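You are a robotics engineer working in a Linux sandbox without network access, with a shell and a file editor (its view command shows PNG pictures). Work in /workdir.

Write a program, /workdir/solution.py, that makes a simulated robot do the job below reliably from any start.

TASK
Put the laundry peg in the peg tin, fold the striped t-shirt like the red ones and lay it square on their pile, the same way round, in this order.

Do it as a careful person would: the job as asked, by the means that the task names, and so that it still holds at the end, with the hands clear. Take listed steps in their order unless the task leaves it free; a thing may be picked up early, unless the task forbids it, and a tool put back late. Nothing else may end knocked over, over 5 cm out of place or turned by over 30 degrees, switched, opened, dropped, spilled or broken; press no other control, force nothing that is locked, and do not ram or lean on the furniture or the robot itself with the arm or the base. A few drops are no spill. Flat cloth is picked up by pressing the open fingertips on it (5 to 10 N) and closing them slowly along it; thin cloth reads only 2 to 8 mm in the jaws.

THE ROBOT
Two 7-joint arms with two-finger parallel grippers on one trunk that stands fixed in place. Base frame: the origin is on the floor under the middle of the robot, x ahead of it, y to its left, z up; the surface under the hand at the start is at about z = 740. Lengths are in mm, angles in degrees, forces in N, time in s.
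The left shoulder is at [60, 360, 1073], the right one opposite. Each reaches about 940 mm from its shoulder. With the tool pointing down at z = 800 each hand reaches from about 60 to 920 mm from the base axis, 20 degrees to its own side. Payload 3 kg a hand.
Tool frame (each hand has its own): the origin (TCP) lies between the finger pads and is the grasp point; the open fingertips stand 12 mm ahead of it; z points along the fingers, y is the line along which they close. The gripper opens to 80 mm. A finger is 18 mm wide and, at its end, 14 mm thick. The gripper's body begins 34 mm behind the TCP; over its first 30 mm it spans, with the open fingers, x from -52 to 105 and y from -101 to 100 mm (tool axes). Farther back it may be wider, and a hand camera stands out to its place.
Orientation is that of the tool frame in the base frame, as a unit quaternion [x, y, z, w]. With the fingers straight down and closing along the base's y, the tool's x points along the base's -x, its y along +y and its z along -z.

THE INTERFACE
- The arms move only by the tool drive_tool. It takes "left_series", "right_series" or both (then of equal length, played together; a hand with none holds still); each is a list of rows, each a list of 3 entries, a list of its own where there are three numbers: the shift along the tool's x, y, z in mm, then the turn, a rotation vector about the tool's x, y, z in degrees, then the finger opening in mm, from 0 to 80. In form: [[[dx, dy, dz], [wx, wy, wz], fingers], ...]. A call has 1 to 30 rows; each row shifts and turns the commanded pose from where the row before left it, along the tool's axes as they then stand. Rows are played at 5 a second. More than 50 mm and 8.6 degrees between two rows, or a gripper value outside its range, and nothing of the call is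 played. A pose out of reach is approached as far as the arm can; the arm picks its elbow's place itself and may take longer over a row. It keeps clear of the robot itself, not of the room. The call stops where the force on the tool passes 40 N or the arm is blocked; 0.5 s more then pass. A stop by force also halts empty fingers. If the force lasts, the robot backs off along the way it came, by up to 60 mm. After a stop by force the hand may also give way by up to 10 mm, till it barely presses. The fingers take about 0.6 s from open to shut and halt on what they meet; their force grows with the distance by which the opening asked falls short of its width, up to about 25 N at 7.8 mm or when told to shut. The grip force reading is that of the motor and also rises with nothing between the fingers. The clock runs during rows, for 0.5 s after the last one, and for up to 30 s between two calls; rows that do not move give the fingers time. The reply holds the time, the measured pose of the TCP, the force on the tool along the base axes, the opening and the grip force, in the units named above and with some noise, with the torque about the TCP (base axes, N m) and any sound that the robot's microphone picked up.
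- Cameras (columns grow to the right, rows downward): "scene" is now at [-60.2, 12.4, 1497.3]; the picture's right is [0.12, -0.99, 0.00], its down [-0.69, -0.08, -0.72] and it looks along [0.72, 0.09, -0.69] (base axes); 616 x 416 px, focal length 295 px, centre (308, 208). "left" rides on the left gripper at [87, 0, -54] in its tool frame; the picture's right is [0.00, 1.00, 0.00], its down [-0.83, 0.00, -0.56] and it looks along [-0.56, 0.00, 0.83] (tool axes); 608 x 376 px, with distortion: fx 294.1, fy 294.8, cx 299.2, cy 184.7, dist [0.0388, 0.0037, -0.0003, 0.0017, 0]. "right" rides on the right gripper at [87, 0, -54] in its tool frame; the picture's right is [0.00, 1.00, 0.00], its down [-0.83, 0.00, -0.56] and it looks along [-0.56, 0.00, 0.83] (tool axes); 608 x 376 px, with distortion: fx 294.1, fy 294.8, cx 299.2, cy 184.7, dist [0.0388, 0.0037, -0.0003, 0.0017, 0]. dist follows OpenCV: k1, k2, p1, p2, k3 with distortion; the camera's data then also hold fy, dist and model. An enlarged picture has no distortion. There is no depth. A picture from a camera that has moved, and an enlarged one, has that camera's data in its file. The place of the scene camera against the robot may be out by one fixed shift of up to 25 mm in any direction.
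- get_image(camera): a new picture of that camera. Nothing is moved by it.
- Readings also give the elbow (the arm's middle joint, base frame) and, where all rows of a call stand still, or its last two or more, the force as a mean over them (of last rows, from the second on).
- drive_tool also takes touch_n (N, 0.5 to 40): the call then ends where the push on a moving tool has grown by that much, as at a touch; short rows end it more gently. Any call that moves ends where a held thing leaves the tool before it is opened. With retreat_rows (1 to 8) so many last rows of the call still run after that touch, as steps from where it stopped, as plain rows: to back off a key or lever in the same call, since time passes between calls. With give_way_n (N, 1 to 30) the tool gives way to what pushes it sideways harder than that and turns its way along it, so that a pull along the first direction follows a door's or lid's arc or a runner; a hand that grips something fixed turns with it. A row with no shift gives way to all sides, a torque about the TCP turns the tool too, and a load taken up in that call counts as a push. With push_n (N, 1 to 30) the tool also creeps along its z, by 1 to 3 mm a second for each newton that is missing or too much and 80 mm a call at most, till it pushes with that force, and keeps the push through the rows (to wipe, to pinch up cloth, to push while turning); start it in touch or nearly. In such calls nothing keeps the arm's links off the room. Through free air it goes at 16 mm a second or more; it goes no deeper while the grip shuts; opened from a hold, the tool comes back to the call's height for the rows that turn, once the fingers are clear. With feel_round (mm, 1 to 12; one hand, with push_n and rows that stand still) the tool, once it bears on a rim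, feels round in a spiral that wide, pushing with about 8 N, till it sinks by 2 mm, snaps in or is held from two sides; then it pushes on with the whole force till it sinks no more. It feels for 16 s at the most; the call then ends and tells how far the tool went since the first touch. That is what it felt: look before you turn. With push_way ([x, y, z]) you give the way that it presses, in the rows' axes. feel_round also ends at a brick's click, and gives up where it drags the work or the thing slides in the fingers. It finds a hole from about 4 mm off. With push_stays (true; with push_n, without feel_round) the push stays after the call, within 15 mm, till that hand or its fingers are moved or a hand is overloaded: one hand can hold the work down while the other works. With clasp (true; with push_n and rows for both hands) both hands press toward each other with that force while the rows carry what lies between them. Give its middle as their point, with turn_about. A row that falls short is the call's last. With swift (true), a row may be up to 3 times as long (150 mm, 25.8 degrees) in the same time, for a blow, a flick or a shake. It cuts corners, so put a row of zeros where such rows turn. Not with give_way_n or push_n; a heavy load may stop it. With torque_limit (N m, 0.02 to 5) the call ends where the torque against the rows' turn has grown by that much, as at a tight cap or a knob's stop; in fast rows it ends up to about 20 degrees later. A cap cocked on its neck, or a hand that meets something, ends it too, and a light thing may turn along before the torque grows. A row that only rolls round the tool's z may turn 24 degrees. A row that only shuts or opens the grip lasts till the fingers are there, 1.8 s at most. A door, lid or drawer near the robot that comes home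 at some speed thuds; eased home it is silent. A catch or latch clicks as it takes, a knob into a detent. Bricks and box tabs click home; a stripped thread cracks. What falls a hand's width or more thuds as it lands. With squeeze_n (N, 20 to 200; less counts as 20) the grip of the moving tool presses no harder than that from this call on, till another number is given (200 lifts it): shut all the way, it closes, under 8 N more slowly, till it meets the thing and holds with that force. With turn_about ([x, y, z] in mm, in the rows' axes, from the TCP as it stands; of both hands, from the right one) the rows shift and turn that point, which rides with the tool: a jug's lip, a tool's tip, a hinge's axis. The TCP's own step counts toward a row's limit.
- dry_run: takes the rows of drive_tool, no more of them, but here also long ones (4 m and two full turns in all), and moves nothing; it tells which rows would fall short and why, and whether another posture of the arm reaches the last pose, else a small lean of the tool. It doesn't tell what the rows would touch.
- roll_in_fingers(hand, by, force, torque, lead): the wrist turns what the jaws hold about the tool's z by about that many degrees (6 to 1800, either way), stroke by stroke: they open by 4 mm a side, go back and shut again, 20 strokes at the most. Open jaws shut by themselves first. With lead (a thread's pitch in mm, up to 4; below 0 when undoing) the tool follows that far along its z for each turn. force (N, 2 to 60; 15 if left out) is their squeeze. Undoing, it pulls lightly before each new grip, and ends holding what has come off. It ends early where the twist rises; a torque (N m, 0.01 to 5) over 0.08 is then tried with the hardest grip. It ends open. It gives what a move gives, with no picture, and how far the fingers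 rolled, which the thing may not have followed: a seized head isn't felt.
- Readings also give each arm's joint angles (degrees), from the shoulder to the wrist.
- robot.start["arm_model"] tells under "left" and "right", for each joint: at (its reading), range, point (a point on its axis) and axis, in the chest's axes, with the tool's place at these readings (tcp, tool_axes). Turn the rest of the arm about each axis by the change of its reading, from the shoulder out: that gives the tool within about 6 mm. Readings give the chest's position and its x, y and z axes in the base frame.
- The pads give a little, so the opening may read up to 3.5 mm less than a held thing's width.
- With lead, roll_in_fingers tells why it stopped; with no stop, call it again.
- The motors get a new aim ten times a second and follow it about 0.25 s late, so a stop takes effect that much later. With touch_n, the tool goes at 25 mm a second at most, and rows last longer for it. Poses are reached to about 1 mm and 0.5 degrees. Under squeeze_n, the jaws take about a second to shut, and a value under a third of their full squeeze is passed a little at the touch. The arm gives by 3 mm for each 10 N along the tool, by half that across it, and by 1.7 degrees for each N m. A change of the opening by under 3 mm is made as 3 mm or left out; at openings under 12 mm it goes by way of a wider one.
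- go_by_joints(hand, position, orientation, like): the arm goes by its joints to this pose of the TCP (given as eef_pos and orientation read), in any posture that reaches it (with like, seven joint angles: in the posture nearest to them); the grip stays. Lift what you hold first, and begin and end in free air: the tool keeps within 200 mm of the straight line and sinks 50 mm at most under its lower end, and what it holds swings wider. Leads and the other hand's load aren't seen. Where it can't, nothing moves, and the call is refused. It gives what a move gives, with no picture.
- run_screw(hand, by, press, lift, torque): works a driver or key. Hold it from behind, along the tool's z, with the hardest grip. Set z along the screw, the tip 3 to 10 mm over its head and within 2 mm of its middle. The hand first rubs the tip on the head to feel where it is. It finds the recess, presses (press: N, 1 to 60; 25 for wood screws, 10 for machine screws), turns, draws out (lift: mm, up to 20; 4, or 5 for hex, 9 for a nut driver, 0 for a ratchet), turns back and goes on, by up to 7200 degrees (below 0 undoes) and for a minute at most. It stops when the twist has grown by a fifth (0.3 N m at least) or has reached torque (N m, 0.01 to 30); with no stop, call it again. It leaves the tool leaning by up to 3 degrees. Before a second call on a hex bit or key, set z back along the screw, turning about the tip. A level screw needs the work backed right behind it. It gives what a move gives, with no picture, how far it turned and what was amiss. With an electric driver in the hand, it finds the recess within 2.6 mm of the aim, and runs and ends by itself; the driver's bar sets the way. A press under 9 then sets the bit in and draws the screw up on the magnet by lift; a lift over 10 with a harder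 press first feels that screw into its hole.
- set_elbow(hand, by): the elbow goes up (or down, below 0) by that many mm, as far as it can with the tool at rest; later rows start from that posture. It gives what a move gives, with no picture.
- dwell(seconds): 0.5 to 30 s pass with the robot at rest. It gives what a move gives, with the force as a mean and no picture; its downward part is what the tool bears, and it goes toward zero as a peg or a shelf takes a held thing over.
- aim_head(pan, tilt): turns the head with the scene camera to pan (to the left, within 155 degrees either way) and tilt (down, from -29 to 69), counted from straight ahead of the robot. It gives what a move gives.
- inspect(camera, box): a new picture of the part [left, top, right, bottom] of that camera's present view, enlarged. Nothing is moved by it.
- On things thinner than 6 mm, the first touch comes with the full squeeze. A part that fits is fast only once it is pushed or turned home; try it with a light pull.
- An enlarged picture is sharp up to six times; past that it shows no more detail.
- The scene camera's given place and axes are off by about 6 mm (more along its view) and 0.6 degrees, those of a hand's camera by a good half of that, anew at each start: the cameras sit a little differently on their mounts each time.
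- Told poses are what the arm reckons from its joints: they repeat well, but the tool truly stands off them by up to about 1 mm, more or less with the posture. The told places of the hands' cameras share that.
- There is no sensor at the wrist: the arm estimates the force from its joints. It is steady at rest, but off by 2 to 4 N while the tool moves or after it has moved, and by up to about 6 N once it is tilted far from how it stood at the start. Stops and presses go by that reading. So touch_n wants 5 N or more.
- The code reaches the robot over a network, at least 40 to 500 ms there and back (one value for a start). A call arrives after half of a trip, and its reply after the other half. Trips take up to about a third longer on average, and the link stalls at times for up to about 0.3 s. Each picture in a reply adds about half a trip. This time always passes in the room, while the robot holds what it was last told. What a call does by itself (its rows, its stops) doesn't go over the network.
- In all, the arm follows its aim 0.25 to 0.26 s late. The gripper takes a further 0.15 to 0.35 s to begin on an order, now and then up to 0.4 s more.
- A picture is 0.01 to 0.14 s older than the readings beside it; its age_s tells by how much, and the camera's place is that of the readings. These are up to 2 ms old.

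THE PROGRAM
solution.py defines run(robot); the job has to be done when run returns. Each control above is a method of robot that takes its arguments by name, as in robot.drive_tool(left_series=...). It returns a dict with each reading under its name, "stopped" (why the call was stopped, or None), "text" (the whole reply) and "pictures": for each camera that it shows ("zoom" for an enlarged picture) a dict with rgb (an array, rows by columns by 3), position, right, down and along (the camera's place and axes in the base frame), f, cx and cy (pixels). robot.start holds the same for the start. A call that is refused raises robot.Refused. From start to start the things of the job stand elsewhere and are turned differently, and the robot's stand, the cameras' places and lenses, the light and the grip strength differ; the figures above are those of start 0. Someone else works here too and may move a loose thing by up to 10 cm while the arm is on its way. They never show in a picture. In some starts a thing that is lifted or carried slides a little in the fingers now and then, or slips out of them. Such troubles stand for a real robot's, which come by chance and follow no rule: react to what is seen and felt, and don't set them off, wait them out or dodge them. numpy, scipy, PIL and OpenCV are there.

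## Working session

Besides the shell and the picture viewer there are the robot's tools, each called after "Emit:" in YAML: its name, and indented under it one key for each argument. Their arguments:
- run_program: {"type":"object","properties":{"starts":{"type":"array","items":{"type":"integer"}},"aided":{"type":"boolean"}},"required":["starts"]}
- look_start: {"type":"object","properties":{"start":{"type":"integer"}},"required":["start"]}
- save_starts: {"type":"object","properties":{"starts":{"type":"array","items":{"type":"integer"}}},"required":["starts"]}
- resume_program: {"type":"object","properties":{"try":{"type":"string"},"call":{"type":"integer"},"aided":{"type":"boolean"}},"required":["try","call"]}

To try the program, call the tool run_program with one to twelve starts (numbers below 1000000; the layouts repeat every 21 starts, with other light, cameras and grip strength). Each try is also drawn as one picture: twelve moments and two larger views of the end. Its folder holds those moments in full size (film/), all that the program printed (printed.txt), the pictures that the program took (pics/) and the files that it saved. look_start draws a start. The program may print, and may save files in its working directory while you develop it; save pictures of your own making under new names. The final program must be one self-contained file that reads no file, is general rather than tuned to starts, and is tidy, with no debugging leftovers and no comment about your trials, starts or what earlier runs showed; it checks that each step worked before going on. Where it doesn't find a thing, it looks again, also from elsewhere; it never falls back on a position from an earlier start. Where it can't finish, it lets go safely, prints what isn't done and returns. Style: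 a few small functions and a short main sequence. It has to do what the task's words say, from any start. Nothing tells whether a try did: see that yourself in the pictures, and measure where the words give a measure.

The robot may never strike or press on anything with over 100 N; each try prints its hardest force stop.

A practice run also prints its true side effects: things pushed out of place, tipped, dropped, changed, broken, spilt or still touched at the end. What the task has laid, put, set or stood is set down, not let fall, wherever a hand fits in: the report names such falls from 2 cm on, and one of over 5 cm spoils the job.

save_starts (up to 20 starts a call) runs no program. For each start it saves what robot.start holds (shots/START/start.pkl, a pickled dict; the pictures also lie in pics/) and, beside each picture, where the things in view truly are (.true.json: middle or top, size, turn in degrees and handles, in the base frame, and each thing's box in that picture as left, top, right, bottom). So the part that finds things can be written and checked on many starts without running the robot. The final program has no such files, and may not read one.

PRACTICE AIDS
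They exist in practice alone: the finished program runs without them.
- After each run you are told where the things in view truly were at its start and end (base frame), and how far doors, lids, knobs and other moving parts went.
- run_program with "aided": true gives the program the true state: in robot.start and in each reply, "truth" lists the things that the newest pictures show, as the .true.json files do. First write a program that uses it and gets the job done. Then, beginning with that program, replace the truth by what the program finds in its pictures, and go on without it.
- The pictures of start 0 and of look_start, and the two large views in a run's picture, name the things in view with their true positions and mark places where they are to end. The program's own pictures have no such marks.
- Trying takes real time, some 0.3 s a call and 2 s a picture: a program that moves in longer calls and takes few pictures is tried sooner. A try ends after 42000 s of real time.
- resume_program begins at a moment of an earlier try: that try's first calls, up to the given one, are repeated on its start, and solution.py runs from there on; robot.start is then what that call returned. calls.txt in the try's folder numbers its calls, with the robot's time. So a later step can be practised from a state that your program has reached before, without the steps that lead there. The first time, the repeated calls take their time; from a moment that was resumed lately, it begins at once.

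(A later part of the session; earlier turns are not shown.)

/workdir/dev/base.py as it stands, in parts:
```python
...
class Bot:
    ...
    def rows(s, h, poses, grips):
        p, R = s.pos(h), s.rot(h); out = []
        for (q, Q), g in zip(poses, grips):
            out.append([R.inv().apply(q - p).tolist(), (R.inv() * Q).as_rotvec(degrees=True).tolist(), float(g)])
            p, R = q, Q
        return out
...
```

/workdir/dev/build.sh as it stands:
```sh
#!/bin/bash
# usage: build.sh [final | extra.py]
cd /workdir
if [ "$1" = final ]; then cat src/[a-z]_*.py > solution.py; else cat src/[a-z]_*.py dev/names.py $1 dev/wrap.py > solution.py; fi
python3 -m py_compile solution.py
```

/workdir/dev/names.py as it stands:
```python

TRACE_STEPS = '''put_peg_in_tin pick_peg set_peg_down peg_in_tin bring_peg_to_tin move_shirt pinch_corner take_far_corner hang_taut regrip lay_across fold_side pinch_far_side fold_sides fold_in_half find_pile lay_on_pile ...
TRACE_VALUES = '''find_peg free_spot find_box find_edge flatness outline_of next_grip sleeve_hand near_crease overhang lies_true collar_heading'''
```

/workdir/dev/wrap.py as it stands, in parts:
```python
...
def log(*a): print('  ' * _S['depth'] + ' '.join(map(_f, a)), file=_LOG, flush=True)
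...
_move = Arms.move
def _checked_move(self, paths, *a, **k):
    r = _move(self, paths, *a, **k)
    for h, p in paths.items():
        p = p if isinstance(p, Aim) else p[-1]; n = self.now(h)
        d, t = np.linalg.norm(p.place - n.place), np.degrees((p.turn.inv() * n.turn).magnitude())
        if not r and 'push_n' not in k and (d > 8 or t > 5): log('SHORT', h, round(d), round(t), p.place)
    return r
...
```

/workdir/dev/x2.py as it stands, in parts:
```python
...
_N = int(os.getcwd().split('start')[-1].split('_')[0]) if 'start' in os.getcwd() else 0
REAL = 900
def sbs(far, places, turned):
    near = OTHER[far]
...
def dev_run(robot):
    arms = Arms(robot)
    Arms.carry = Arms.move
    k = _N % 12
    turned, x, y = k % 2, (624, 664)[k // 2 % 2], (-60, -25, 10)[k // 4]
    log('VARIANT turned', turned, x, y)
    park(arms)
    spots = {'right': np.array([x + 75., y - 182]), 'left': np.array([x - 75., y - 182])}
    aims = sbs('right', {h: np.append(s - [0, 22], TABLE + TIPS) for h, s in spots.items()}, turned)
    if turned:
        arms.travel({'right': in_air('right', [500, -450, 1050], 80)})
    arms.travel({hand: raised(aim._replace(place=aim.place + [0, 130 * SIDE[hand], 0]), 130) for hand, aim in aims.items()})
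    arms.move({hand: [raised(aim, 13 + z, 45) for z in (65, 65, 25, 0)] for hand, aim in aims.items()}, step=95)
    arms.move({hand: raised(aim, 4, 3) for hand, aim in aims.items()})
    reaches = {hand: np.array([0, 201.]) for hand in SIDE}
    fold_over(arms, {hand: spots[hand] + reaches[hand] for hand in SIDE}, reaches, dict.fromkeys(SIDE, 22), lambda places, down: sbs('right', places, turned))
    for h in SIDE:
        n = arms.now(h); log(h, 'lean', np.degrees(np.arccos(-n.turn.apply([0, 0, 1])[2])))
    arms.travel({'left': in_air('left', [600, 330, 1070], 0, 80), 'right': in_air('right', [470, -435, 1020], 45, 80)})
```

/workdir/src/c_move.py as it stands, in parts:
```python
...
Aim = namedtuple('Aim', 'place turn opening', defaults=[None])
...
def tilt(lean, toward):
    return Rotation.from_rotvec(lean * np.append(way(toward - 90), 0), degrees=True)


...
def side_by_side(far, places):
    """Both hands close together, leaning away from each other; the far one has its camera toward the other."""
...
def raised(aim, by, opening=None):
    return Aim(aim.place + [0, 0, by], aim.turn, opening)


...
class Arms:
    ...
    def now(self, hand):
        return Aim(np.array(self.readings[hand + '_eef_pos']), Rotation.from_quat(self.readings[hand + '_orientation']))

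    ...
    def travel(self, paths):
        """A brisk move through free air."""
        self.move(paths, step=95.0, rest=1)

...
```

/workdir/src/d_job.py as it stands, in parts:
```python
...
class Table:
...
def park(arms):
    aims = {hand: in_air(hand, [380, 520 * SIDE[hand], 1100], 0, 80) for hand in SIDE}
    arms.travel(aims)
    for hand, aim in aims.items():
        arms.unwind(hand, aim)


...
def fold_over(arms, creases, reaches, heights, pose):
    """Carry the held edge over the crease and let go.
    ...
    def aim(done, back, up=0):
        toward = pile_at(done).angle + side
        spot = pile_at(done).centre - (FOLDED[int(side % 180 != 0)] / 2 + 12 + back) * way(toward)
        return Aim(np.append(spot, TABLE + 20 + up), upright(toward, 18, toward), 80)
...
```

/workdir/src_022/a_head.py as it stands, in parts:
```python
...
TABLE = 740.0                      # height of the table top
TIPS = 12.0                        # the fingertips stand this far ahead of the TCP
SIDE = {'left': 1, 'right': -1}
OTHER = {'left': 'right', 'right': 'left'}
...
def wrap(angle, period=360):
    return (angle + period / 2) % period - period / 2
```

```bash
cd /workdir; for n in 0 1 2 3 4 5 6 7 8 9 10 11; do echo == $n; cat runs/023_start$n/log.txt | cut -c1-200; done
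```

```text
== 0
VARIANT turned 0 624 -60
#1 t2.0 r6 swift L[380,520,1100] F[1,1,2] w79.9 g0 q[-11,-37,-14,148,-9,68,-19] R[380,-520,1099] F[0,3,3] w79.9 g0 q[-7,-37,-17,148,-11,68,-16] 
#2 t4.8 r13 swift L[551,-134,967] F[0,1,1] w79.9 g0 q[26,26,21,107,-27,32,34] R[699,-394,966] F[-1,0,2] w79.9 g0 q[4,35,-8,82,3,84,-5] 
#3 t6.5 r18 swift L[549,-264,851] F[1,0,2] w45.0 g0 q[41,53,15,78,-33,35,43] R[699,-264,851] F[-1,0,1] w45.0 g0 q[12,44,-6,84,7,73,4] 
#4 t8.0 r23 L[549,-264,840] F[-1,0,3] w2.0 g0 q[42,54,15,77,-33,35,43] R[699,-264,841] F[-1,0,1] w2.0 g0 q[12,45,-5,84,7,72,4] 
#5 t14.8 r40 L[550,117,898] F[0,1,2] w2.0 g0 q[2,13,20,143,-17,2,8] R[698,124,888] F[-1,3,2] w2.0 g0 q[5,82,78,55,-77,78,58] 
SHORT right 31 4 [699.0, 142.4, 863.0]
SHORT left 43 4 [549.0, 142.4, 863.0]
#6 t18.3 r48 L[549,177,959] F[0,0,2] w19.1 g0 q[-41,0,65,149,26,3,-31] R[699,178,959] F[2,0,1] w19.1 g0 q[12,78,78,48,-78,76,59] 
left lean 28.72
right lean 14.04
#7 t20.9 r54 swift L[599,330,1070] F[0,1,0] w79.6 g0 q[-57,-2,60,120,2,61,2] R[471,-436,1021] F[0,2,1] w79.6 g0 q[-102,82,112,140,-68,98,-5] 
== 1
VARIANT turned 1 624 -60
#1 t1.8 r5 swift L[379,520,1100] F[-1,-1,-1] w80.0 g0 q[-7,-37,-17,148,-11,69,-17] R[380,-520,1100] F[0,0,2] w80.0 g0 q[-11,-37,-14,148,-9,68,-19] 
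#2 t3.7 r10 swift R[501,-450,1050] F[-1,-1,3] w80.0 g0 q[12,-17,-22,139,-8,57,-86] 
#3 t6.3 r17 swift L[550,-134,967] F[-2,-2,-1] w80.0 g0 q[31,25,16,107,-22,31,32] R[699,-394,967] F[-1,-1,2] w80.0 g0 q[8,36,-15,81,7,84,-187] 
#4 t8.1 r22 swift L[550,-265,851] F[-2,0,-2] w45.0 g0 q[44,52,11,78,-28,34,41] R[698,-265,850] F[-1,-1,2] w45.0 g0 q[16,45,-11,84,11,73,-178] 
#5 t9.4 r26 L[549,-264,841] F[0,-1,0] w2.0 g0 q[45,53,10,78,-28,33,41] R[700,-264,842] F[-1,0,2] w2.0 g0 q[16,46,-11,83,11,72,-178] 
#6 t16.1 r44 L[550,144,863] F[0,-1,-1] w2.0 g0 q[7,16,14,143,-12,2,2] R[699,139,867] F[0,-1,2] w2.0 g0 q[5,87,83,56,-87,77,-119] 
#7 t18.5 r50 L[549,176,959] F[-1,-1,-2] w19.0 g0 q[-29,0,53,149,26,3,-32] R[699,176,959] F[0,0,1] w19.0 g0 q[12,78,78,48,-78,76,-121] 
left lean 28.53
right lean 13.85
#8 t21.2 r57 swift L[601,330,1070] F[-2,-2,0] w79.8 g0 q[-45,-2,48,120,2,61,2] R[470,-435,1020] F[0,0,1] w79.8 g0 q[-109,67,111,142,-60,84,-10] 
== 2
VARIANT turned 0 664 -60
#1 t2.5 r5 swift L[380,520,1100] F[0,-2,1] w80.0 g0 q[-8,-37,-17,148,-11,68,-17] R[380,-520,1100] F[-1,2,0] w80.0 g0 q[-10,-37,-15,148,-9,68,-18] 
#2 t5.7 r12 swift L[589,-134,967] F[-2,-3,0] w80.0 g0 q[30,29,14,100,-21,33,28] R[738,-393,967] F[-1,1,-2] w80.0 g0 q[0,44,-5,66,2,90,-4] 
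#3 t9.0 r21 swift L[588,-264,850] F[-4,-1,1] w45.0 g0 q[80,69,-47,67,49,44,2] R[739,-264,850] F[0,1,-1] w45.0 g0 q[8,52,-2,68,4,79,6] 
#4 t11.1 r26 L[589,-264,841] F[-2,-2,0] w2.0 g0 q[79,70,-46,66,49,43,2] R[739,-264,841] F[-1,1,0] w2.0 g0 q[8,53,-2,68,4,78,6] 
#5 t17.7 r43 L[587,143,864] F[-1,-2,-1] w2.0 g0 q[54,23,-26,132,53,12,-49] R[740,136,874] F[-2,0,0] w2.0 g0 q[4,83,72,56,-82,60,61] 
SHORT right 13 1 [739.0, 142.4, 863.0]
#6 t19.2 r48 L[588,168,859] F[-1,-1,0] w19.0 g0 q[48,22,-22,133,52,10,-51] R[739,164,859] F[-2,0,0] w19.0 g0 q[5,85,70,57,-87,50,65] 
SHORT right 101 2 [739.0, 176.4, 959.0]
SHORT left 101 9 [589.0, 176.4, 959.0]
left lean 19.91
right lean 28.47
#7 t21.7 r55 swift L[601,330,1070] F[0,0,-2] w80.0 g0 q[63,-2,-60,120,-2,61,4] R[468,-435,1018] F[1,0,-2] w80.0 g0 q[-108,72,111,142,-62,88,-8] 
== 3
VARIANT turned 1 664 -60
#1 t1.8 r5 swift L[380,520,1100] F[0,3,-1] w80.0 g0 q[-11,-37,-13,148,-8,68,-19] R[380,-520,1100] F[0,-1,-1] w80.0 g0 q[-7,-37,-17,148,-11,69,-17] 
#2 t3.8 r10 swift R[501,-450,1050] F[0,-1,0] w80.0 g0 q[16,-17,-27,138,-9,57,-84] 
#3 t6.4 r17 swift L[588,-134,966] F[-1,3,0] w80.0 g0 q[26,30,19,100,-24,34,30] R[738,-393,968] F[0,-1,0] w80.0 g0 q[10,45,-19,66,11,91,-188] 
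#4 t8.5 r23 swift L[588,-252,920] F[-2,5,-1] w45.0 g0 q[39,50,16,73,-28,42,35] R[740,-264,915] F[1,0,0] w45.0 g0 q[8,48,0,66,3,86,-174] 
SHORT right 65 0 [739.0, -264.0, 850.0]
SHORT left 71 0 [589.0, -264.0, 850.0]
#5 t10.0 r28 L[590,-264,841] F[-1,4,-2] w1.9 g0 q[41,59,14,68,-29,37,37] R[739,-265,841] F[0,-1,0] w1.9 g0 q[7,53,0,68,2,78,-174] 
#6 t15.6 r43 L[588,142,865] F[1,4,-1] w1.9 g0 q[2,21,18,135,-20,5,6] R[738,142,863] F[1,0,0] w1.9 g0 q[9,74,53,58,-64,49,-120] 
#7 t17.2 r48 L[589,168,859] F[-2,1,-1] w19.0 g0 q[-4,21,20,137,-19,4,2] R[739,155,859] F[1,-2,-1] w19.0 g0 q[10,75,52,57,-66,45,-119] 
SHORT right 103 0 [739.0, 176.4, 959.0]
SHORT left 100 9 [589.0, 176.4, 959.0]
left lean 19.94
right lean 25.70
#8 t20.6 r56 swift L[600,330,1071] F[0,3,-1] w80.0 g0 q[-21,-1,24,120,0,61,3] R[469,-435,1021] F[1,-1,-1] w79.8 g0 q[-128,37,121,145,-36,62,-27] 
== 4
VARIANT turned 0 624 -25
#1 t1.8 r4 swift L[379,520,1100] F[-1,-2,0] w79.9 g0 q[-6,-38,-18,148,-11,69,-17] R[380,-520,1100] F[0,-1,2] w79.9 g0 q[-5,-38,-19,148,-12,69,-16] 
#2 t4.1 r10 swift L[550,-98,966] F[0,0,2] w79.9 g0 q[29,21,15,113,-20,28,28] R[699,-358,967] F[-2,-1,1] w79.9 g0 q[7,35,-9,82,4,84,-2] 
#3 t5.8 r15 swift L[550,-229,850] F[-1,1,2] w44.9 g0 q[43,47,10,87,-28,29,40] R[700,-230,850] F[-1,-1,2] w44.9 g0 q[15,45,-6,81,8,73,7] 
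#4 t7.1 r18 L[549,-230,841] F[-2,0,1] w2.0 g0 q[43,48,9,87,-28,28,41] R[698,-229,842] F[-2,-2,0] w2.0 g0 q[15,46,-6,82,8,72,7] 
#5 t12.7 r33 L[551,129,936] F[0,0,1] w2.0 g0 q[7,6,19,146,5,2,-10] R[701,142,918] F[-1,-2,3] w2.0 g0 q[8,73,65,56,-65,70,59] 
SHORT right 66 8 [699.0, 177.4, 863.0]
SHORT left 88 7 [549.0, 177.4, 863.0]
#6 t15.9 r40 L[549,211,959] F[-3,-1,2] w19.1 g0 q[-29,-2,51,149,42,5,-48] R[699,210,959] F[-2,-1,0] w19.1 g0 q[14,74,66,50,-70,62,61] 
left lean 28.56
right lean 21.87
#7 t18.4 r47 swift L[600,330,1070] F[-1,0,0] w79.9 g0 q[-50,-2,53,120,2,61,2] R[471,-435,1020] F[0,-1,1] w79.9 g0 q[-108,70,111,141,-62,87,-9] 
== 5
VARIANT turned 1 624 -25
#1 t1.7 r4 swift L[380,520,1100] F[1,0,1] w80.1 g0 q[-8,-37,-17,148,-11,68,-17] R[380,-520,1099] F[1,0,-2] w80.1 g0 q[-12,-37,-13,148,-8,68,-19] 
#2 t3.5 r9 swift R[500,-450,1050] F[0,-1,-1] w80.1 g0 q[12,-17,-22,139,-8,57,-86] 
#3 t5.8 r15 swift L[549,-99,967] F[1,0,0] w80.1 g0 q[26,21,18,113,-22,29,30] R[698,-359,966] F[0,-1,-1] w80.1 g0 q[10,35,-14,82,7,84,-184] 
#4 t7.5 r20 swift L[549,-229,852] F[1,2,-1] w45.1 g0 q[42,47,10,87,-28,30,41] R[701,-229,851] F[1,0,2] w45.1 g0 q[18,46,-9,81,10,74,-174] 
#5 t8.9 r23 L[550,-229,840] F[1,2,0] w2.0 g0 q[42,48,10,87,-29,29,41] R[698,-229,840] F[1,-2,0] w2.0 g0 q[18,46,-9,82,10,72,-175] 
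#6 t14.1 r38 L[549,135,924] F[1,0,0] w2.0 g0 q[4,8,21,146,4,0,-10] R[698,141,918] F[0,-1,0] w2.0 g0 q[16,62,41,59,-40,61,-127] 
SHORT right 65 8 [699.0, 177.4, 863.0]
SHORT left 75 7 [549.0, 177.4, 863.0]
#7 t16.3 r43 L[549,153,896] F[0,0,0] w19.0 g0 q[3,11,19,146,2,0,-11] R[699,164,878] F[-1,0,-2] w19.0 g0 q[10,75,60,57,-66,61,-119] 
SHORT right 93 7 [699.0, 211.4, 959.0]
SHORT left 86 5 [549.0, 211.4, 959.0]
left lean 23.65
right lean 15.26
#8 t19.1 r50 swift L[599,331,1069] F[-2,1,1] w80.1 g0 q[-8,-1,11,120,0,61,3] R[469,-434,1019] F[1,-1,-2] w80.1 g0 q[-121,45,116,144,-44,67,-21] 
== 6
VARIANT turned 0 664 -25
#1 t2.0 r6 swift L[380,520,1100] F[0,1,0] w80.0 g0 q[-9,-37,-15,148,-10,68,-18] R[380,-520,1100] F[0,0,2] w80.0 g0 q[-6,-37,-18,148,-12,68,-16] 
#2 t4.7 r13 swift L[589,-100,966] F[-1,0,0] w80.0 g0 q[26,26,17,106,-21,31,26] R[738,-358,965] F[1,2,5] w80.0 g0 q[5,44,-7,66,4,90,-2] 
#3 t6.8 r19 swift L[589,-227,852] F[-1,1,-2] w44.9 g0 q[40,52,11,79,-27,33,36] R[740,-228,852] F[0,3,2] w44.9 g0 q[9,54,2,66,2,80,9] 
#4 t8.3 r23 L[589,-229,840] F[-1,1,0] w2.0 g0 q[40,53,11,78,-27,32,36] R[739,-230,841] F[1,1,1] w2.0 g0 q[9,54,2,66,2,79,9] 
#5 t14.2 r39 L[589,142,916] F[1,0,0] w2.0 g0 q[-1,14,21,139,-9,3,-2] R[740,134,927] F[-2,2,3] w2.0 g0 q[4,86,86,54,-91,72,59] 
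SHORT right 77 13 [739.0, 177.4, 863.0]
SHORT left 64 6 [589.0, 177.4, 863.0]
#6 t15.8 r44 L[589,177,859] F[1,1,0] w19.1 g0 q[-2,20,18,138,-11,4,-5] R[738,168,872] F[0,1,2] w19.1 g0 q[3,86,73,59,-92,50,66] 
SHORT right 97 5 [739.0, 211.4, 959.0]
SHORT left 106 9 [589.0, 211.4, 959.0]
left lean 19.95
right lean 31.00
#7 t18.6 r52 swift L[599,330,1070] F[-1,0,0] w79.8 g0 q[-16,-1,19,120,1,61,3] R[468,-433,1022] F[1,2,2] w79.8 g0 q[-106,74,112,141,-64,90,-7] 
== 7
VARIANT turned 1 664 -25
#1 t1.9 r5 swift L[379,520,1100] F[0,0,0] w80.0 g0 q[-10,-37,-15,148,-10,68,-18] R[380,-520,1100] F[0,-1,0] w80.0 g0 q[-6,-37,-18,148,-12,68,-16] 
#2 t3.8 r9 swift R[500,-450,1050] F[0,0,1] w80.0 g0 q[18,-18,-28,139,-10,58,-84] 
#3 t6.3 r16 swift L[591,-98,967] F[1,-2,0] w80.0 g0 q[25,26,17,106,-21,31,26] R[739,-360,968] F[-2,0,0] w80.0 g0 q[12,45,-19,66,12,91,-186] 
#4 t8.3 r23 swift L[589,-217,920] F[1,-1,1] w44.9 g0 q[37,44,14,83,-25,37,33] R[739,-229,915] F[-1,1,0] w44.9 g0 q[10,49,0,64,3,86,-171] 
SHORT right 65 0 [739.0, -229.0, 850.0]
SHORT left 71 0 [589.0, -229.0, 850.0]
#5 t9.8 r27 L[589,-229,841] F[1,-1,0] w2.0 g0 q[40,53,11,79,-27,32,36] R[739,-229,841] F[-1,0,1] w2.0 g0 q[10,55,1,66,3,79,-171] 
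#6 t15.4 r42 L[588,159,889] F[0,0,0] w2.0 g0 q[-2,16,21,138,-10,4,-4] R[740,151,903] F[-1,-1,0] w2.0 g0 q[4,80,71,57,-81,57,-118] 
SHORT right 48 8 [739.0, 177.4, 863.0]
SHORT left 32 3 [589.0, 177.4, 863.0]
#7 t16.9 r46 L[590,178,859] F[0,-1,1] w19.1 g0 q[-1,20,17,138,-12,4,-4] R[740,169,872] F[-2,-1,1] w19.1 g0 q[5,82,67,58,-86,47,-113] 
SHORT right 96 5 [739.0, 211.4, 959.0]
SHORT left 106 9 [589.0, 211.4, 959.0]
left lean 20.09
right lean 31.09
#8 t19.6 r53 swift L[599,331,1070] F[0,1,0] w79.8 g0 q[-15,-1,18,120,1,61,2] R[472,-436,1019] F[1,0,1] w80.0 g0 q[-115,55,112,142,-52,74,-16] 
== 8
VARIANT turned 0 624 10
#1 t1.8 r5 swift L[379,520,1100] F[-1,-1,0] w80.0 g0 q[-1,-39,-22,148,-14,69,-14] R[380,-520,1100] F[-1,0,0] w80.0 g0 q[-11,-37,-13,148,-8,68,-19] 
#2 t4.1 r10 swift L[549,-63,966] F[0,-2,1] w80.0 g0 q[31,17,10,119,-15,25,23] R[698,-324,967] F[-1,0,0] w80.0 g0 q[3,34,0,82,1,84,2] 
#3 t5.7 r13 swift L[549,-194,850] F[-2,-1,1] w45.0 g0 q[45,42,4,96,-21,24,35] R[699,-194,850] F[-1,0,0] w45.0 g0 q[11,47,3,79,2,74,12] 
#4 t6.9 r17 L[550,-194,840] F[-1,0,0] w2.0 g0 q[45,44,3,96,-21,23,36] R[699,-195,840] F[0,-1,0] w2.0 g0 q[11,47,3,79,2,73,12] 
#5 t12.1 r30 L[548,212,865] F[0,-1,0] w2.0 g0 q[12,13,9,146,32,2,-41] R[701,213,862] F[0,-2,1] w2.0 g0 q[20,71,40,57,-53,38,64] 
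#6 t13.9 r36 L[549,217,859] F[-1,-1,-1] w19.0 g0 q[9,14,11,146,33,1,-43] R[698,225,859] F[0,-2,2] w19.0 g0 q[15,75,49,59,-72,33,73] 
SHORT right 102 3 [699.0, 246.4, 959.0]
SHORT left 104 9 [549.0, 246.4, 959.0]
left lean 20.12
right lean 35.27
#7 t16.5 r43 swift L[600,331,1069] F[0,0,0] w79.7 g0 q[16,-1,-13,120,0,61,3] R[469,-435,1019] F[0,-1,0] w79.4 g0 q[-114,57,112,143,-53,76,-14] 
== 9
VARIANT turned 1 624 10
#1 t1.7 r4 swift L[380,520,1100] F[0,-2,-1] w79.9 g0 q[-8,-37,-16,148,-10,68,-17] R[380,-520,1100] F[-1,1,-2] w79.9 g0 q[-7,-37,-17,148,-11,68,-17] 
#2 t4.4 r10 swift R[500,-450,1049] F[-1,0,-1] w79.9 g0 q[17,-17,-27,139,-10,57,-84] 
#3 t7.5 r17 swift L[549,-64,967] F[0,-1,-1] w79.9 g0 q[24,18,17,119,-20,26,26] R[698,-324,967] F[1,0,-1] w79.9 g0 q[18,36,-20,81,11,85,-183] 
#4 t9.3 r22 swift L[550,-194,850] F[0,-2,2] w45.1 g0 q[39,43,10,95,-29,26,41] R[699,-194,850] F[0,1,0] w45.1 g0 q[24,48,-14,79,15,75,-174] 
#5 t10.8 r26 L[549,-194,842] F[1,0,1] w1.9 g0 q[40,44,10,95,-30,25,40] R[699,-194,842] F[1,0,-1] w1.9 g0 q[24,48,-14,79,15,74,-174] 
#6 t17.0 r42 L[548,211,863] F[2,0,0] w1.9 g0 q[4,13,16,146,23,1,-34] R[700,211,862] F[-2,1,-1] w1.9 g0 q[22,68,34,59,-47,36,-118] 
#7 t19.8 r48 L[549,218,859] F[0,0,0] w19.0 g0 q[2,14,17,146,24,0,-36] R[698,226,858] F[-2,1,-1] w19.0 g0 q[18,73,42,59,-64,30,-109] 
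SHORT right 103 3 [699.0, 246.4, 959.0]
SHORT left 104 9 [549.0, 246.4, 959.0]
left lean 20.25
right lean 35.11
#8 t22.9 r56 swift L[600,331,1070] F[0,0,1] w79.9 g0 q[5,-1,-2,120,0,61,3] R[470,-435,1020] F[-1,0,-1] w79.9 g0 q[-38,-21,28,147,12,53,-65] 
== 10
VARIANT turned 0 664 10
#1 t1.7 r4 swift L[380,520,1100] F[1,-1,-2] w80.0 g0 q[-8,-37,-16,148,-10,68,-17] R[379,-520,1100] F[1,1,-1] w80.0 g0 q[-4,-38,-20,148,-13,69,-15] 
#2 t4.1 r9 swift L[589,-63,965] F[1,-2,0] w80.0 g0 q[25,22,14,112,-17,28,21] R[740,-324,968] F[1,0,-2] w80.0 g0 q[7,44,-7,65,5,90,1] 
#3 t5.6 r13 swift L[588,-183,918] F[1,-1,0] w44.9 g0 q[37,39,11,91,-22,33,31] R[739,-194,915] F[1,1,0] w44.9 g0 q[15,51,-4,61,7,88,10] 
SHORT right 65 0 [739.0, -194.0, 850.0]
SHORT left 69 0 [589.0, -194.0, 850.0]
#4 t7.1 r17 L[589,-193,841] F[1,0,-1] w2.0 g0 q[39,48,8,88,-24,27,34] R[739,-195,841] F[1,0,-1] w2.0 g0 q[14,57,-3,62,7,81,10] 
#5 t12.5 r29 L[588,193,891] F[0,-1,0] w2.0 g0 q[-3,15,20,141,2,3,-17] R[738,180,910] F[-1,-1,-1] w2.0 g0 q[8,73,56,60,-73,40,67] 
SHORT right 57 14 [739.0, 212.4, 863.0]
SHORT left 34 3 [589.0, 212.4, 863.0]
#6 t14.9 r36 L[589,238,859] F[0,-3,0] w19.1 g0 q[-11,18,22,141,3,3,-23] R[739,234,858] F[0,-1,-2] w19.1 g0 q[19,86,52,43,-83,23,73] 
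SHORT right 102 6 [739.0, 246.4, 959.0]
SHORT left 100 9 [589.0, 246.4, 959.0]
left lean 19.97
right lean 47.84
#7 t18.4 r44 swift L[600,329,1070] F[-1,-1,0] w79.6 g0 q[-12,-1,15,120,0,61,3] R[470,-434,1018] F[0,0,-1] w80.0 g0 q[-113,58,112,142,-54,76,-14] 
== 11
VARIANT turned 1 664 10
#1 t1.9 r4 swift L[380,520,1100] F[-2,0,0] w80.0 g0 q[-9,-37,-15,148,-10,68,-18] R[381,-520,1100] F[-2,4,-2] w80.0 g0 q[-1,-38,-22,148,-15,69,-13] 
#2 t3.7 r9 swift R[500,-449,1050] F[0,2,-1] w80.0 g0 q[25,-19,-35,139,-13,58,-82] 
#3 t6.1 r15 swift L[590,-63,967] F[-2,-3,1] w80.0 g0 q[24,22,15,112,-18,28,22] R[740,-325,967] F[-1,0,-2] w80.0 g0 q[18,46,-24,65,16,92,-185] 
#4 t7.6 r19 swift L[589,-170,924] F[-2,-1,0] w44.9 g0 q[35,37,12,94,-23,32,31] R[739,-194,915] F[2,0,0] w44.9 g0 q[15,52,-4,60,6,88,-169] 
SHORT right 65 0 [739.0, -194.0, 850.0]
SHORT left 78 0 [589.0, -194.0, 850.0]
#5 t8.7 r22 L[589,-193,841] F[-2,-2,0] w2.0 g0 q[38,48,9,88,-25,27,34] R[739,-195,841] F[2,2,-2] w2.0 g0 q[14,56,-2,63,6,80,-170] 
#6 t14.0 r35 L[588,158,943] F[-1,-2,0] w2.0 g0 q[-3,9,24,142,4,2,-14] R[739,144,964] F[-1,2,0] w2.0 g0 q[10,74,68,48,-69,69,-125] 
SHORT right 122 31 [739.0, 212.4, 863.0]
SHORT left 97 9 [589.0, 212.4, 863.0]
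#7 t16.7 r42 L[588,238,860] F[0,-1,1] w19.1 g0 q[-10,18,22,141,1,4,-22] R[740,233,859] F[-1,2,0] w19.1 g0 q[16,89,60,43,-92,26,-106] 
SHORT right 101 6 [739.0, 246.4, 959.0]
SHORT left 100 9 [589.0, 246.4, 959.0]
left lean 19.67
right lean 48.30
#8 t20.5 r52 swift L[600,331,1069] F[-1,-1,-1] w80.0 g0 q[-13,-1,16,120,0,61,3] R[470,-433,1020] F[-1,2,-1] w80.0 g0 q[-119,48,114,143,-46,69,-20] 
```

```bash
cd /workdir; ls runs/023_start3; cat runs/023_start3/calls.txt | cut -c1-600; cat dev/kin.py | head -80; cat dev/short.py
```

```text
calls.txt
film
film.png
log.txt
pics
printed.txt
solution.py
1 1.8 s drive_tool
2 3.8 s drive_tool
3 6.4 s drive_tool
4 8.5 s drive_tool
5 10.0 s drive_tool
6 15.6 s drive_tool
7 17.2 s drive_tool
8 20.6 s drive_tool
import pickle,numpy as np
from scipy.spatial.transform import Rotation as Rot
from scipy.optimize import least_squares
S=pickle.load(open('/workdir/shots/0/start.pkl','rb')); M={h:{k:np.array(v) for k,v in m.items()} for h,m in S['arm_model'].items()}; CH=np.array([0,0,1073.])
def rot(a,t):
    K=np.array([[0,-a[2],a[1]],[a[2],0,-a[0]],[-a[1],a[0],0]]); return np.eye(3)+np.sin(t)*K+(1-np.cos(t))*K@K
def fk(h,q):
    m=M[h]; R=np.eye(3); t=np.zeros(3); pts=[]; axes=[]
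    for p,ax,at,a in zip(m['point'],m['axis'],m['at'],q):
        pts.append(R@p+t+CH); axes.append(R@ax)
        r=rot(ax,np.radians(a-at)); t=t+R@(p-r@p); R=R@r
    return R@m['tcp']+t+CH,R@m['tool_axes'].T,np.array(pts),np.array(axes)
def follow(h,q,place,turn,steps=12,gain=0.0):
    """resolved-rate tracking with minimum joint motion"""
    q=np.array(q,float); lo,hi=M[h]['range'].T
    p0,R0,_,_=fk(h,q); R0=Rot.from_matrix(R0); rv=(turn*R0.inv()).as_rotvec()
    for s in list(np.linspace(0,1,steps+1)[1:])+[1]*3:
        pt=p0+s*(place-p0); Rt=Rot.from_rotvec(s*rv)*R0
        for _ in range(3):
            p,R,P,A=fk(h,q); J=np.vstack([np.cross(A,p-P).T,200*A.T]); e=np.r_[pt-p,200*(Rt*Rot.from_matrix(R).inv()).as_rotvec()]
            Ji=J.T@np.linalg.inv(J@J.T+25*np.eye(6)); null=(np.eye(7)-Ji@J)@(-gain*np.radians(q)*[0,0,1,0,0,0,0])
            q=np.clip(q+np.degrees(Ji@e+null),lo,hi)
    p,R,_,_=fk(h,q); return q,np.linalg.norm(p-place),np.degrees((turn*Rot.from_matrix(R).inv()).magnitude())
import sys,re
for line in open(sys.argv[1]):
    s=line.rstrip()
    if len(sys.argv)<3: s=re.sub(r' q\[.*?\]','',s)
    s=re.sub(r'\.00','',s); s=re.sub(r'stopped in row (\d+) \((\w+) hand\): (the \w+ \w+ \w+ \w+ \w+).*',r'STOP\1 \2 \3',s)
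    s=re.sub(r' r\d+ ',' ',s); s=s.replace(', ',',').replace('swift','sw')
    s=re.sub(r'^ +',lambda m:' '*(len(m.group())//2),s)
    print(s[:230])
```

```bash
cd /workdir; python3 - <<'EOF'
s=open('dev/wrap.py').read()
s=s.replace("""log('SHORT', h, round(d), round(t), p.place)""","""log('SHORT', h, round(d), round(t), p.place, self.readings.get('text', '').split('time_s')[0].replace('\\n', ' ')[:globals().get('TEXT', 260)])""")
open('dev/wrap.py','w').write(s)
s=open('dev/x2.py').read()
s=s.replace("REAL = 900","REAL = 900\nTEXT = 900")
s=s.replace("    log('VARIANT","""    _c = Arms.call
    def call(self, control, **kw):
        r = _c(self, control, **kw)
        log('TEXT', len(kw.get('right_series', [])), r['text'].replace('\\n', ' | ')[:1500] if _S['calls'] in (5, 6, 7) else '')
        return r
    Arms.call = call
    log('VARIANT""")
open('dev/x2.py','w').write(s)
EOF
dev/build.sh dev/x2.py
```

```text
(no output)
```

Emit:
run_program:
  starts: [3,4]
  aided: true

```text
start 3: the program ran to its end; ended at 21 s after 8 calls; force stops 0; side effects: none; picture: runs/024_start3/film.png
truly, at the start (base frame, mm): laundry peg middle [604.0, -82.0, 748.0], turned 130.0 degrees; tin top [740.0, 350.0, 744.0], turned 0.0 degrees; striped t-shirt middle [737.0, 79.0, 762.0], its own corners (two of the hem, then the upper outer ends) [[695.0, 44.0, 743.0], [740.0, 86.0, 742.0], [785.0, 28.0, 741.0], [665.0, 179.0, 742.0]], the middle of its top edge [773.0, 125.0, 742.0], 22% lying open; peg tin middle [740.0, 350.0, 757.0], turned 0.0 degrees
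truly, at the end (base frame, mm): laundry peg middle [604.0, -82.0, 748.0], turned 130.0 degrees; tin top [740.0, 350.0, 744.0], turned 0.0 degrees; striped t-shirt middle [737.0, 79.0, 762.0], its own corners (two of the hem, then the upper outer ends) [[695.0, 44.0, 743.0], [740.0, 86.0, 742.0], [785.0, 28.0, 741.0], [665.0, 179.0, 742.0]], the middle of its top edge [773.0, 125.0, 742.0], 22% lying open; peg tin middle [740.0, 350.0, 757.0], turned 0.0 degrees
sim time 20.6

start 4: the program ran to its end; ended at 18 s after 7 calls; force stops 0; side effects: none; picture: runs/024_start4/film.png
truly, at the start (base frame, mm): laundry peg middle [663.0, -196.0, 748.0], turned -82.0 degrees; tin top [740.0, 350.0, 744.0], turned 0.0 degrees; striped t-shirt middle [689.0, 44.0, 762.0], its own corners (two of the hem, then the upper outer ends) [[636.0, 29.0, 743.0], [694.0, 49.0, 742.0], [711.0, -22.0, 741.0], [664.0, 165.0, 742.0]], the middle of its top edge [740.0, 72.0, 742.0], 22% lying open; folded red t-shirt middle [688.0, -373.0, 771.0], turned -90.0 degrees; folded red t-shirt middle [686.0, -371.0, 750.0], turned -92.0 degrees; peg tin middle [740.0, 350.0, 757.0], turned 0.0 degrees
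truly, at the end (base frame, mm): laundry peg middle [663.0, -196.0, 748.0], turned -82.0 degrees; tin top [740.0, 350.0, 744.0], turned 0.0 degrees; striped t-shirt middle [689.0, 44.0, 762.0], its own corners (two of the hem, then the upper outer ends) [[636.0, 29.0, 743.0], [694.0, 49.0, 742.0], [711.0, -22.0, 741.0], [664.0, 165.0, 742.0]], the middle of its top edge [740.0, 72.0, 742.0], 22% lying open; folded red t-shirt middle [688.0, -373.0, 771.0], turned -90.0 degrees; folded red t-shirt middle [686.0, -371.0, 750.0], turned -92.0 degrees; peg tin middle [740.0, 350.0, 757.0], turned 0.0 degrees
sim time 17.7
```

```bash
cd /workdir; for n in 3 4; do echo == $n; cat runs/024_start$n/log.txt | cut -c1-1600; done
```

```text
== 3
VARIANT turned 1 664 -60
#1 t1.6 r4 swift L[380,520,1100] F[0,2,-1] w80.0 g0 q[-11,-37,-14,148,-8,68,-19] R[380,-520,1100] F[0,-1,-1] w80.0 g0 q[-7,-37,-17,148,-11,68,-17] 
TEXT 5 
#2 t3.6 r10 swift R[500,-450,1050] F[1,-1,0] w80.0 g0 q[16,-17,-27,139,-9,57,-84] 
TEXT 6 
#3 t6.3 r18 swift L[588,-134,967] F[0,3,-1] w80.0 g0 q[26,30,19,100,-25,34,30] R[738,-394,967] F[0,0,1] w80.0 g0 q[9,45,-19,66,11,91,-189] 
TEXT 9 
#4 t8.3 r26 swift L[589,-252,920] F[-2,5,-1] w45.0 g0 q[38,50,16,73,-28,42,35] R[740,-264,915] F[1,-1,-1] w45.0 g0 q[7,48,1,66,2,85,-173] 
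TEXT 5 
SHORT right 65 0 [739.0, -264.0, 850.0] 
SHORT left 71 0 [589.0, -264.0, 850.0] 
#5 t9.9 r30 L[589,-264,841] F[-2,4,-1] w1.9 g0 q[41,59,14,68,-29,37,37] R[739,-264,841] F[2,-2,1] w1.9 g0 q[6,53,2,69,1,78,-173] 
TEXT 2 time_s: 9.9 | left_eef_pos: [589.4, -264.0, 841.2] | left_orientation: [0.255, 0.951, -0.048, 0.17] | left_contact_force: [-2.0, 4.0, -1.1] | left_moment: [-0.44, -0.24, -0.18] | left_width: 1.9 | left_grasp_force: 0.1 | left_joint angles: [40.9, 59.0, 13.9, 68.0, -29.1, 37.2, 36.8] | left_elbow: [282.9, 141.1, 1167.1] | right_eef_pos: [738.6, -264.3, 840.9] | right_orientation: [0.985, -0.001, -0.173, 0.001] | right_contact_force: [1.6, -1.6, 0.8] | right_moment: [0.2, 0.09, -0.22] | right_width: 1.9 | right_grasp_force: 0.1 | right_joint angles: [6.2, 53.1, 1.8, 68.6, 1.0, 78.0, -172.7] | right_elbow: [360.0, -325.1, 1196.9] | left joints allow a turn about the tool's z of: [260.0, -110.0] | right joints allow a turn about the tool's z of: [190.0, -40.0] | chest position: [-0.1, -0.0, 1072.9] | chest axes: [[1.0, 0.0, 0.0], [0.0, 1.0, 0.0], [0.0, 0.0, 1.0]] | head pan, tilt: [10.2, 44.7]
#6 t15.4 r46 L[589,141,865] F[1,4,-1] w1.9 g0 q[1,21,18,135,-19,6,6] R[739,142,864] F[1,0,0] w1.9 g0 q[9,74,54,57,-64,50,-120] 
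TEXT 17 time_s: 15.4 | left_eef_pos: [588.9, 141.4, 865.1] | left_orientation: [0.252, 0.952, -0.044, 0.169] | left_contact_force: [1.3, 4.0, -0.8] | left_moment: [-0.42, 0.06, -0.12] | left_width: 1.9 | left_grasp_force: 0.1 | left_joint angles: [1.4, 20.7, 17.7, 135.1, -19.2, 5.7, 6.0] | left_elbow: [245.0, 330.1, 1341.1] | right_eef_pos: [739.1, 142.0, 863.7] | right_orientation: [0.982, -0.003, 0.153, -0.114] | right_contact_force: [1.4, -0.2, -0.4] | right_moment: [0.02, 0.01, -0.05] | right_width: 1.9 | right_grasp_force: 0.1 | right_joint angles: [8.9, 74.5, 53.5, 57.2, -64.1, 49.8, -120.5] | right_elbow: [364.2, -245.0, 1110.1] | left joints allow a turn about the tool's z of: [60.0, 0.0] | right joints allow a turn about the tool's z of: [30.0, -90.0] | chest position: [0.1, 0.1, 1072.9] | chest axes: [[1.0, 0.0001, -0.0001], [-0.0001, 1.0, -0.0001], [0.0001, 0.0001, 1.0]] | head pan, tilt: [10.2, 44.7]
#7 t17.1 r51 L[589,168,860] F[-2,1,-2] w19.0 g0 q[-4,21,20,137,-19,4,2] R[740,156,859] F[1,-1,-1] w19.0 g0 q[10,75,52,57,-66,44,-119] 
TEXT 7 time_s: 17.1 | left_eef_pos: [588.8, 167.9, 859.9] | left_orientation: [0.257, 0.95, -0.046, 0.169] | left_contact_force: [-1.6, 1.4, -1.9] | left_moment: [-0.27, -0.28, -0.03] | left_width: 19.0 | left_grasp_force: 0.1 | left_joint angles: [-3.7, 20.8, 19.8, 136.9, -18.6, 4.3, 1.8] | left_elbow: [246.1, 344.0, 1341.0] | right_eef_pos: [739.6, 155.6, 859.0] | right_orientation: [0.974, 0.001, 0.177, -0.139] | right_contact_force: [0.6, -1.1, -1.2] | right_moment: [0.2, 0.05, 0.07] | right_width: 19.0 | right_grasp_force: 0.1 | right_joint angles: [9.6, 75.4, 52.5, 57.4, -66.1, 44.4, -118.7] | right_elbow: [363.1, -242.9, 1103.8] | right hand out of reach, approached as far as the arm can: row 4 (row 4: the arm would meet the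 other arm; short by 13.0 mm and 4.0 degrees) | left joints allow a turn about the tool's z of: [90.0, 0.0] | right joints allow a turn about the tool's z of: [180.0, -90.0] | chest position: [-0.1, 0.1, 1072.9] | chest axes: [[1.0, 0.0001, 0.0], [-0.0001, 1.0, 0.0], [0.0, 0.0, 1.0]] | head pan, tilt: [10.2, 44.7]
SHORT right 102 0 [739.0, 176.4, 959.0] 
SHORT left 99 9 [589.0, 176.4, 959.0] 
left lean 20.18
right lean 26.02
#8 t20.6 r63 swift L[601,330,1071] F[1,2,-2] w80.0 g0 q[-21,-1,24,120,0,61,3] R[470,-434,1022] F[0,0,0] w79.8 g0 q[-128,38,121,145,-36,62,-27] 
TEXT 10 
== 4
VARIANT turned 0 624 -25
#1 t1.8 r6 swift L[379,520,1100] F[-1,-2,0] w79.9 g0 q[-6,-38,-18,148,-11,69,-17] R[380,-520,1100] F[0,-1,2] w79.9 g0 q[-5,-38,-19,148,-12,69,-16] 
TEXT 6 
#2 t4.1 r13 swift L[551,-99,965] F[0,-1,2] w79.9 g0 q[29,21,15,113,-20,29,28] R[700,-358,967] F[-2,-2,1] w79.9 g0 q[7,35,-8,82,4,84,-2] 
TEXT 8 
#3 t5.7 r18 swift L[549,-230,851] F[-2,0,1] w44.9 g0 q[43,47,9,87,-27,29,40] R[699,-230,850] F[-1,-2,1] w44.9 g0 q[15,45,-6,81,8,73,6] 
TEXT 5 
#4 t7.0 r22 L[549,-229,841] F[-2,-2,2] w2.0 g0 q[43,48,9,87,-27,29,40] R[698,-229,840] F[-2,-2,2] w2.0 g0 q[15,46,-6,82,8,72,6] 
TEXT 1 
#5 t11.9 r38 L[551,135,927] F[-2,-1,2] w2.0 g0 q[6,7,19,146,4,1,-11] R[701,141,918] F[-3,0,1] w2.0 g0 q[15,64,44,57,-44,63,54] 
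TEXT 17 time_s: 11.9 | left_eef_pos: [550.7, 135.0, 926.7] | left_orientation: [0.257, 0.939, -0.056, 0.223] | left_contact_force: [-1.7, -1.2, 1.8] | left_moment: [0.4, -0.07, 0.15] | left_width: 2.0 | left_grasp_force: 0.0 | left_joint angles: [6.3, 7.3, 18.6, 145.9, 4.5, 0.7, -11.0] | left_elbow: [174.0, 321.0, 1377.0] | left hand out of reach, approached as far as the arm can: row 15 (row 15: the arm would meet the other arm; short by 12.0 mm and 1.0 degrees) | right_eef_pos: [701.1, 141.3, 918.2] | right_orientation: [0.002, 0.996, 0.054, 0.07] | right_contact_force: [-2.8, 0.0, 0.6] | right_moment: [0.19, -0.47, 0.02] | right_width: 2.0 | right_grasp_force: 0.1 | right_joint angles: [15.0, 63.7, 44.2, 56.6, -43.7, 63.2, 53.9] | right_elbow: [344.1, -224.2, 1160.0] | left joints allow a turn about the tool's z of: [40.0, -30.0] | right joints allow a turn about the tool's z of: [60.0, -260.0] | chest position: [0.1, -0.0, 1073.2] | chest axes: [[1.0, 0.0, 0.0], [0.0, 1.0, 0.0], [0.0, 0.0, 1.0]] | head pan, tilt: [5.6, 44.3]
SHORT right 66 8 [699.0, 177.4, 863.0] 
SHORT left 77 7 [549.0, 177.4, 863.0] 
#6 t14.3 r46 L[549,211,958] F[0,0,-1] w19.1 g0 q[-28,-2,50,149,40,5,-47] R[698,211,958] F[0,-2,1] w19.1 g0 q[20,65,45,52,-47,54,58] 
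TEXT 9 time_s: 14.3 | left_eef_pos: [549.1, 211.3, 958.0] | left_orientation: [0.252, 0.936, -0.049, 0.239] | left_contact_force: [0.5, 0.0, -0.8] | left_moment: [0.09, 0.03, 0.12] | left_width: 19.1 | left_grasp_force: 0.0 | left_joint angles: [-28.1, -2.0, 50.3, 149.0, 40.1, 5.3, -46.6] | left_elbow: [126.0, 322.9, 1391.0] | right_eef_pos: [698.2, 211.1, 957.6] | right_orientation: [0.001, 0.981, 0.13, 0.141] | right_contact_force: [-0.5, -1.5, 1.1] | right_moment: [0.28, -0.11, -0.07] | right_width: 19.1 | right_grasp_force: 0.0 | right_joint angles: [20.0, 64.9, 44.8, 52.4, -47.2, 54.0, 57.9] | right_elbow: [332.0, -199.2, 1153.9] | left joints allow a turn about the tool's z of: [70.0, -10.0] | right joints allow a turn about the tool's z of: [60.0, -270.0] | chest position: [0.4, 0.2, 1073.2] | chest axes: [[1.0, 0.0, -0.0003], [0.0, 1.0, -0.0002], [0.0003, 0.0002, 1.0]] | head pan, tilt: [5.6, 44.3]
left lean 28.25
right lean 22.12
#7 t17.7 r55 swift L[599,330,1072] F[0,-1,2] w79.9 g0 q[-48,-2,50,120,2,61,2] R[471,-435,1021] F[-1,0,-1] w79.9 g0 q[-117,51,114,143,-49,72,-18] 
TEXT 9 time_s: 17.7 | left_eef_pos: [598.9, 329.5, 1071.7] | left_orientation: [-0.002, 1.0, 0.002, 0.002] | left_contact_force: [0.3, -0.8, 1.9] | left_moment: [0.22, 0.13, 0.05] | left_width: 79.9 | left_grasp_force: 0.1 | left_joint angles: [-47.6, -2.2, 50.5, 120.1, 1.7, 61.1, 2.2] | left_elbow: [133.8, 347.0, 1390.8] | right_eef_pos: [470.6, -434.7, 1021.1] | right_orientation: [-0.384, 0.924, -0.001, 0.0] | right_contact_force: [-0.6, -0.1, -0.7] | right_moment: [0.07, -0.13, -0.07] | right_width: 79.9 | right_grasp_force: 0.1 | right_joint angles: [-117.0, 51.3, 113.5, 142.9, -49.0, 71.9, -17.6] | right_elbow: [25.2, -596.0, 1296.0] | left joints allow a turn about the tool's z of: [210.0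, -110.0] | right joints allow a turn about the tool's z of: [160.0, -200.0] | chest position: [0.1, -0.0, 1073.2] | chest axes: [[1.0, 0.0, 0.0], [0.0, 1.0, 0.0], [0.0, 0.0, 1.0]] | head pan, tilt: [5.6, 44.3]
```

```bash
cd /workdir; cat > dev/x2.py <<'EOF'

import os, time, re
_N = int(os.getcwd().split('start')[-1].split('_')[0]) if 'start' in os.getcwd() else 0
REAL = 1500
class Dry(Arms):
    def __init__(self, arms):
        self.robot, self.readings, self.opening = arms.robot, dict(arms.readings), dict(arms.opening)
        self.rows = {h: [] for h in SIDE}
    def call(self, control, **kw):
        for h in SIDE:
            a = self.now(h); p, t = a.place, a.turn
            for r in kw[h + '_series']:
                p = p + t.apply(r[0]); t = t * Rotation.from_rotvec(r[1], degrees=True)
                if np.abs(r[0]).max() + np.abs(r[1]).max() > 0.01: self.rows[h].append(r)
                elif any(np.abs(x[len(self.rows[h]) - len(self.rows[h])][0]).max() < -1 for x in []): pass
                else: self.rows[h].append(r)
            self.readings[h + '_eef_pos'] = p; self.readings[h + '_orientation'] = t.as_quat()
        return {'stopped': None}
    def carry(self, paths, **o): return _move(self, paths, **o)
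    def move(self, paths, *a, **o): return _move(self, paths, *a, **o)
    def ask(self):
        keep = [i for i in range(len(self.rows['left'])) if max(np.abs(self.rows[h][i][:2]).max() for h in SIDE) > 0.01]
        r = self.robot.dry_run(**{h + '_series': [self.rows[h][i] for i in keep][:30] for h in SIDE})
        return len(keep), r
def sbs(far, places, side):
    near = OTHER[far]
    aims = side_by_side(far, places)
    lean = np.clip((places[near][1] * SIDE[near] + 20) / 150, 0, 1) * side
    aims[near] = Aim(aims[near].place, tilt(-lean, 90 * SIDE[near]) * aims[near].turn)
    return aims
def dev_run(robot):
    arms = Arms(robot)
    k = _N % 12
    x, y = (624, 664)[k % 2], (-90, -70, -50, -25, 0, 20)[k // 2]
    log('VARIANT', x, y)
    park(arms)
    spots = {'right': np.array([x + 75., y - 182]), 'left': np.array([x - 75., y - 182])}
    aims = side_by_side('right', {h: np.append(s - [0, 22], TABLE + TIPS) for h, s in spots.items()})
    arms.travel({hand: raised(aim._replace(place=aim.place + [0, 130 * SIDE[hand], 0]), 130) for hand, aim in aims.items()})
    for side in (0, 12, 22):
        d = Dry(arms); d.readings.update({h + '_width': 2 for h in SIDE})
        d.move({hand: [raised(aim, 13 + z, 45) for z in (65, 0)] for hand, aim in aims.items()}, step=95)
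        reaches = {hand: np.array([0, 201.]) for hand in SIDE}
        fold_over(d, {hand: spots[hand] + reaches[hand] for hand in SIDE}, reaches, dict.fromkeys(SIDE, 22), lambda places, down: sbs('right', places, side))
        n, r = d.ask()
        log('side', side, n, list(r), r['text'][:900].replace('\n', ' | '))
EOF
dev/build.sh dev/x2.py
```

```text
(no output)
```

Emit:
run_program:
  starts: [4,9]
  aided: true

```text
start 4: the program ran to its end; ended at 5 s after 5 calls; force stops 0; side effects: none; picture: runs/025_start4/film.png
truly, at the start (base frame, mm): laundry peg middle [663.0, -196.0, 748.0], turned -82.0 degrees; tin top [740.0, 350.0, 744.0], turned 0.0 degrees; striped t-shirt middle [689.0, 44.0, 762.0], its own corners (two of the hem, then the upper outer ends) [[636.0, 29.0, 743.0], [694.0, 49.0, 742.0], [711.0, -22.0, 741.0], [664.0, 165.0, 742.0]], the middle of its top edge [740.0, 72.0, 742.0], 22% lying open; folded red t-shirt middle [688.0, -373.0, 771.0], turned -90.0 degrees; folded red t-shirt middle [686.0, -371.0, 750.0], turned -92.0 degrees; peg tin middle [740.0, 350.0, 757.0], turned 0.0 degrees
truly, at the end (base frame, mm): laundry peg middle [663.0, -196.0, 748.0], turned -82.0 degrees; tin top [740.0, 350.0, 744.0], turned 0.0 degrees; striped t-shirt middle [689.0, 44.0, 762.0], its own corners (two of the hem, then the upper outer ends) [[636.0, 29.0, 743.0], [694.0, 49.0, 742.0], [711.0, -22.0, 741.0], [664.0, 165.0, 742.0]], the middle of its top edge [740.0, 72.0, 742.0], 22% lying open; folded red t-shirt middle [688.0, -373.0, 771.0], turned -90.0 degrees; folded red t-shirt middle [686.0, -371.0, 750.0], turned -92.0 degrees
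sim time 4.9

start 9: the program ran to its end; ended at 5 s after 5 calls; force stops 0; side effects: none; picture: runs/025_start9/film.png
truly, at the start (base frame, mm): laundry peg middle [794.0, -301.0, 748.0], turned -29.0 degrees; tin top [740.0, 250.0, 744.0], turned 0.0 degrees; striped t-shirt middle [702.0, -75.0, 762.0], its own corners (two of the hem, then the upper outer ends) [[653.0, -102.0, 743.0], [706.0, -69.0, 742.0], [739.0, -135.0, 741.0], [652.0, 37.0, 742.0]], the middle of its top edge [746.0, -38.0, 742.0], 22% lying open; peg tin middle [740.0, 250.0, 757.0], turned 0.0 degrees
truly, at the end (base frame, mm): laundry peg middle [794.0, -301.0, 748.0], turned -29.0 degrees; tin top [740.0, 250.0, 744.0], turned 0.0 degrees; striped t-shirt middle [702.0, -75.0, 762.0], its own corners (two of the hem, then the upper outer ends) [[653.0, -102.0, 743.0], [706.0, -69.0, 742.0], [739.0, -135.0, 741.0], [652.0, 37.0, 742.0]], the middle of its top edge [746.0, -38.0, 742.0], 22% lying open; folded red t-shirt middle [759.0, -486.0, 771.0], turned -69.0 degrees; folded red t-shirt middle [756.0, -482.0, 750.0], turned -72.0 degrees; peg tin middle [740.0, 250.0, 757.0], turned 0.0 degrees
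sim time 4.4
```

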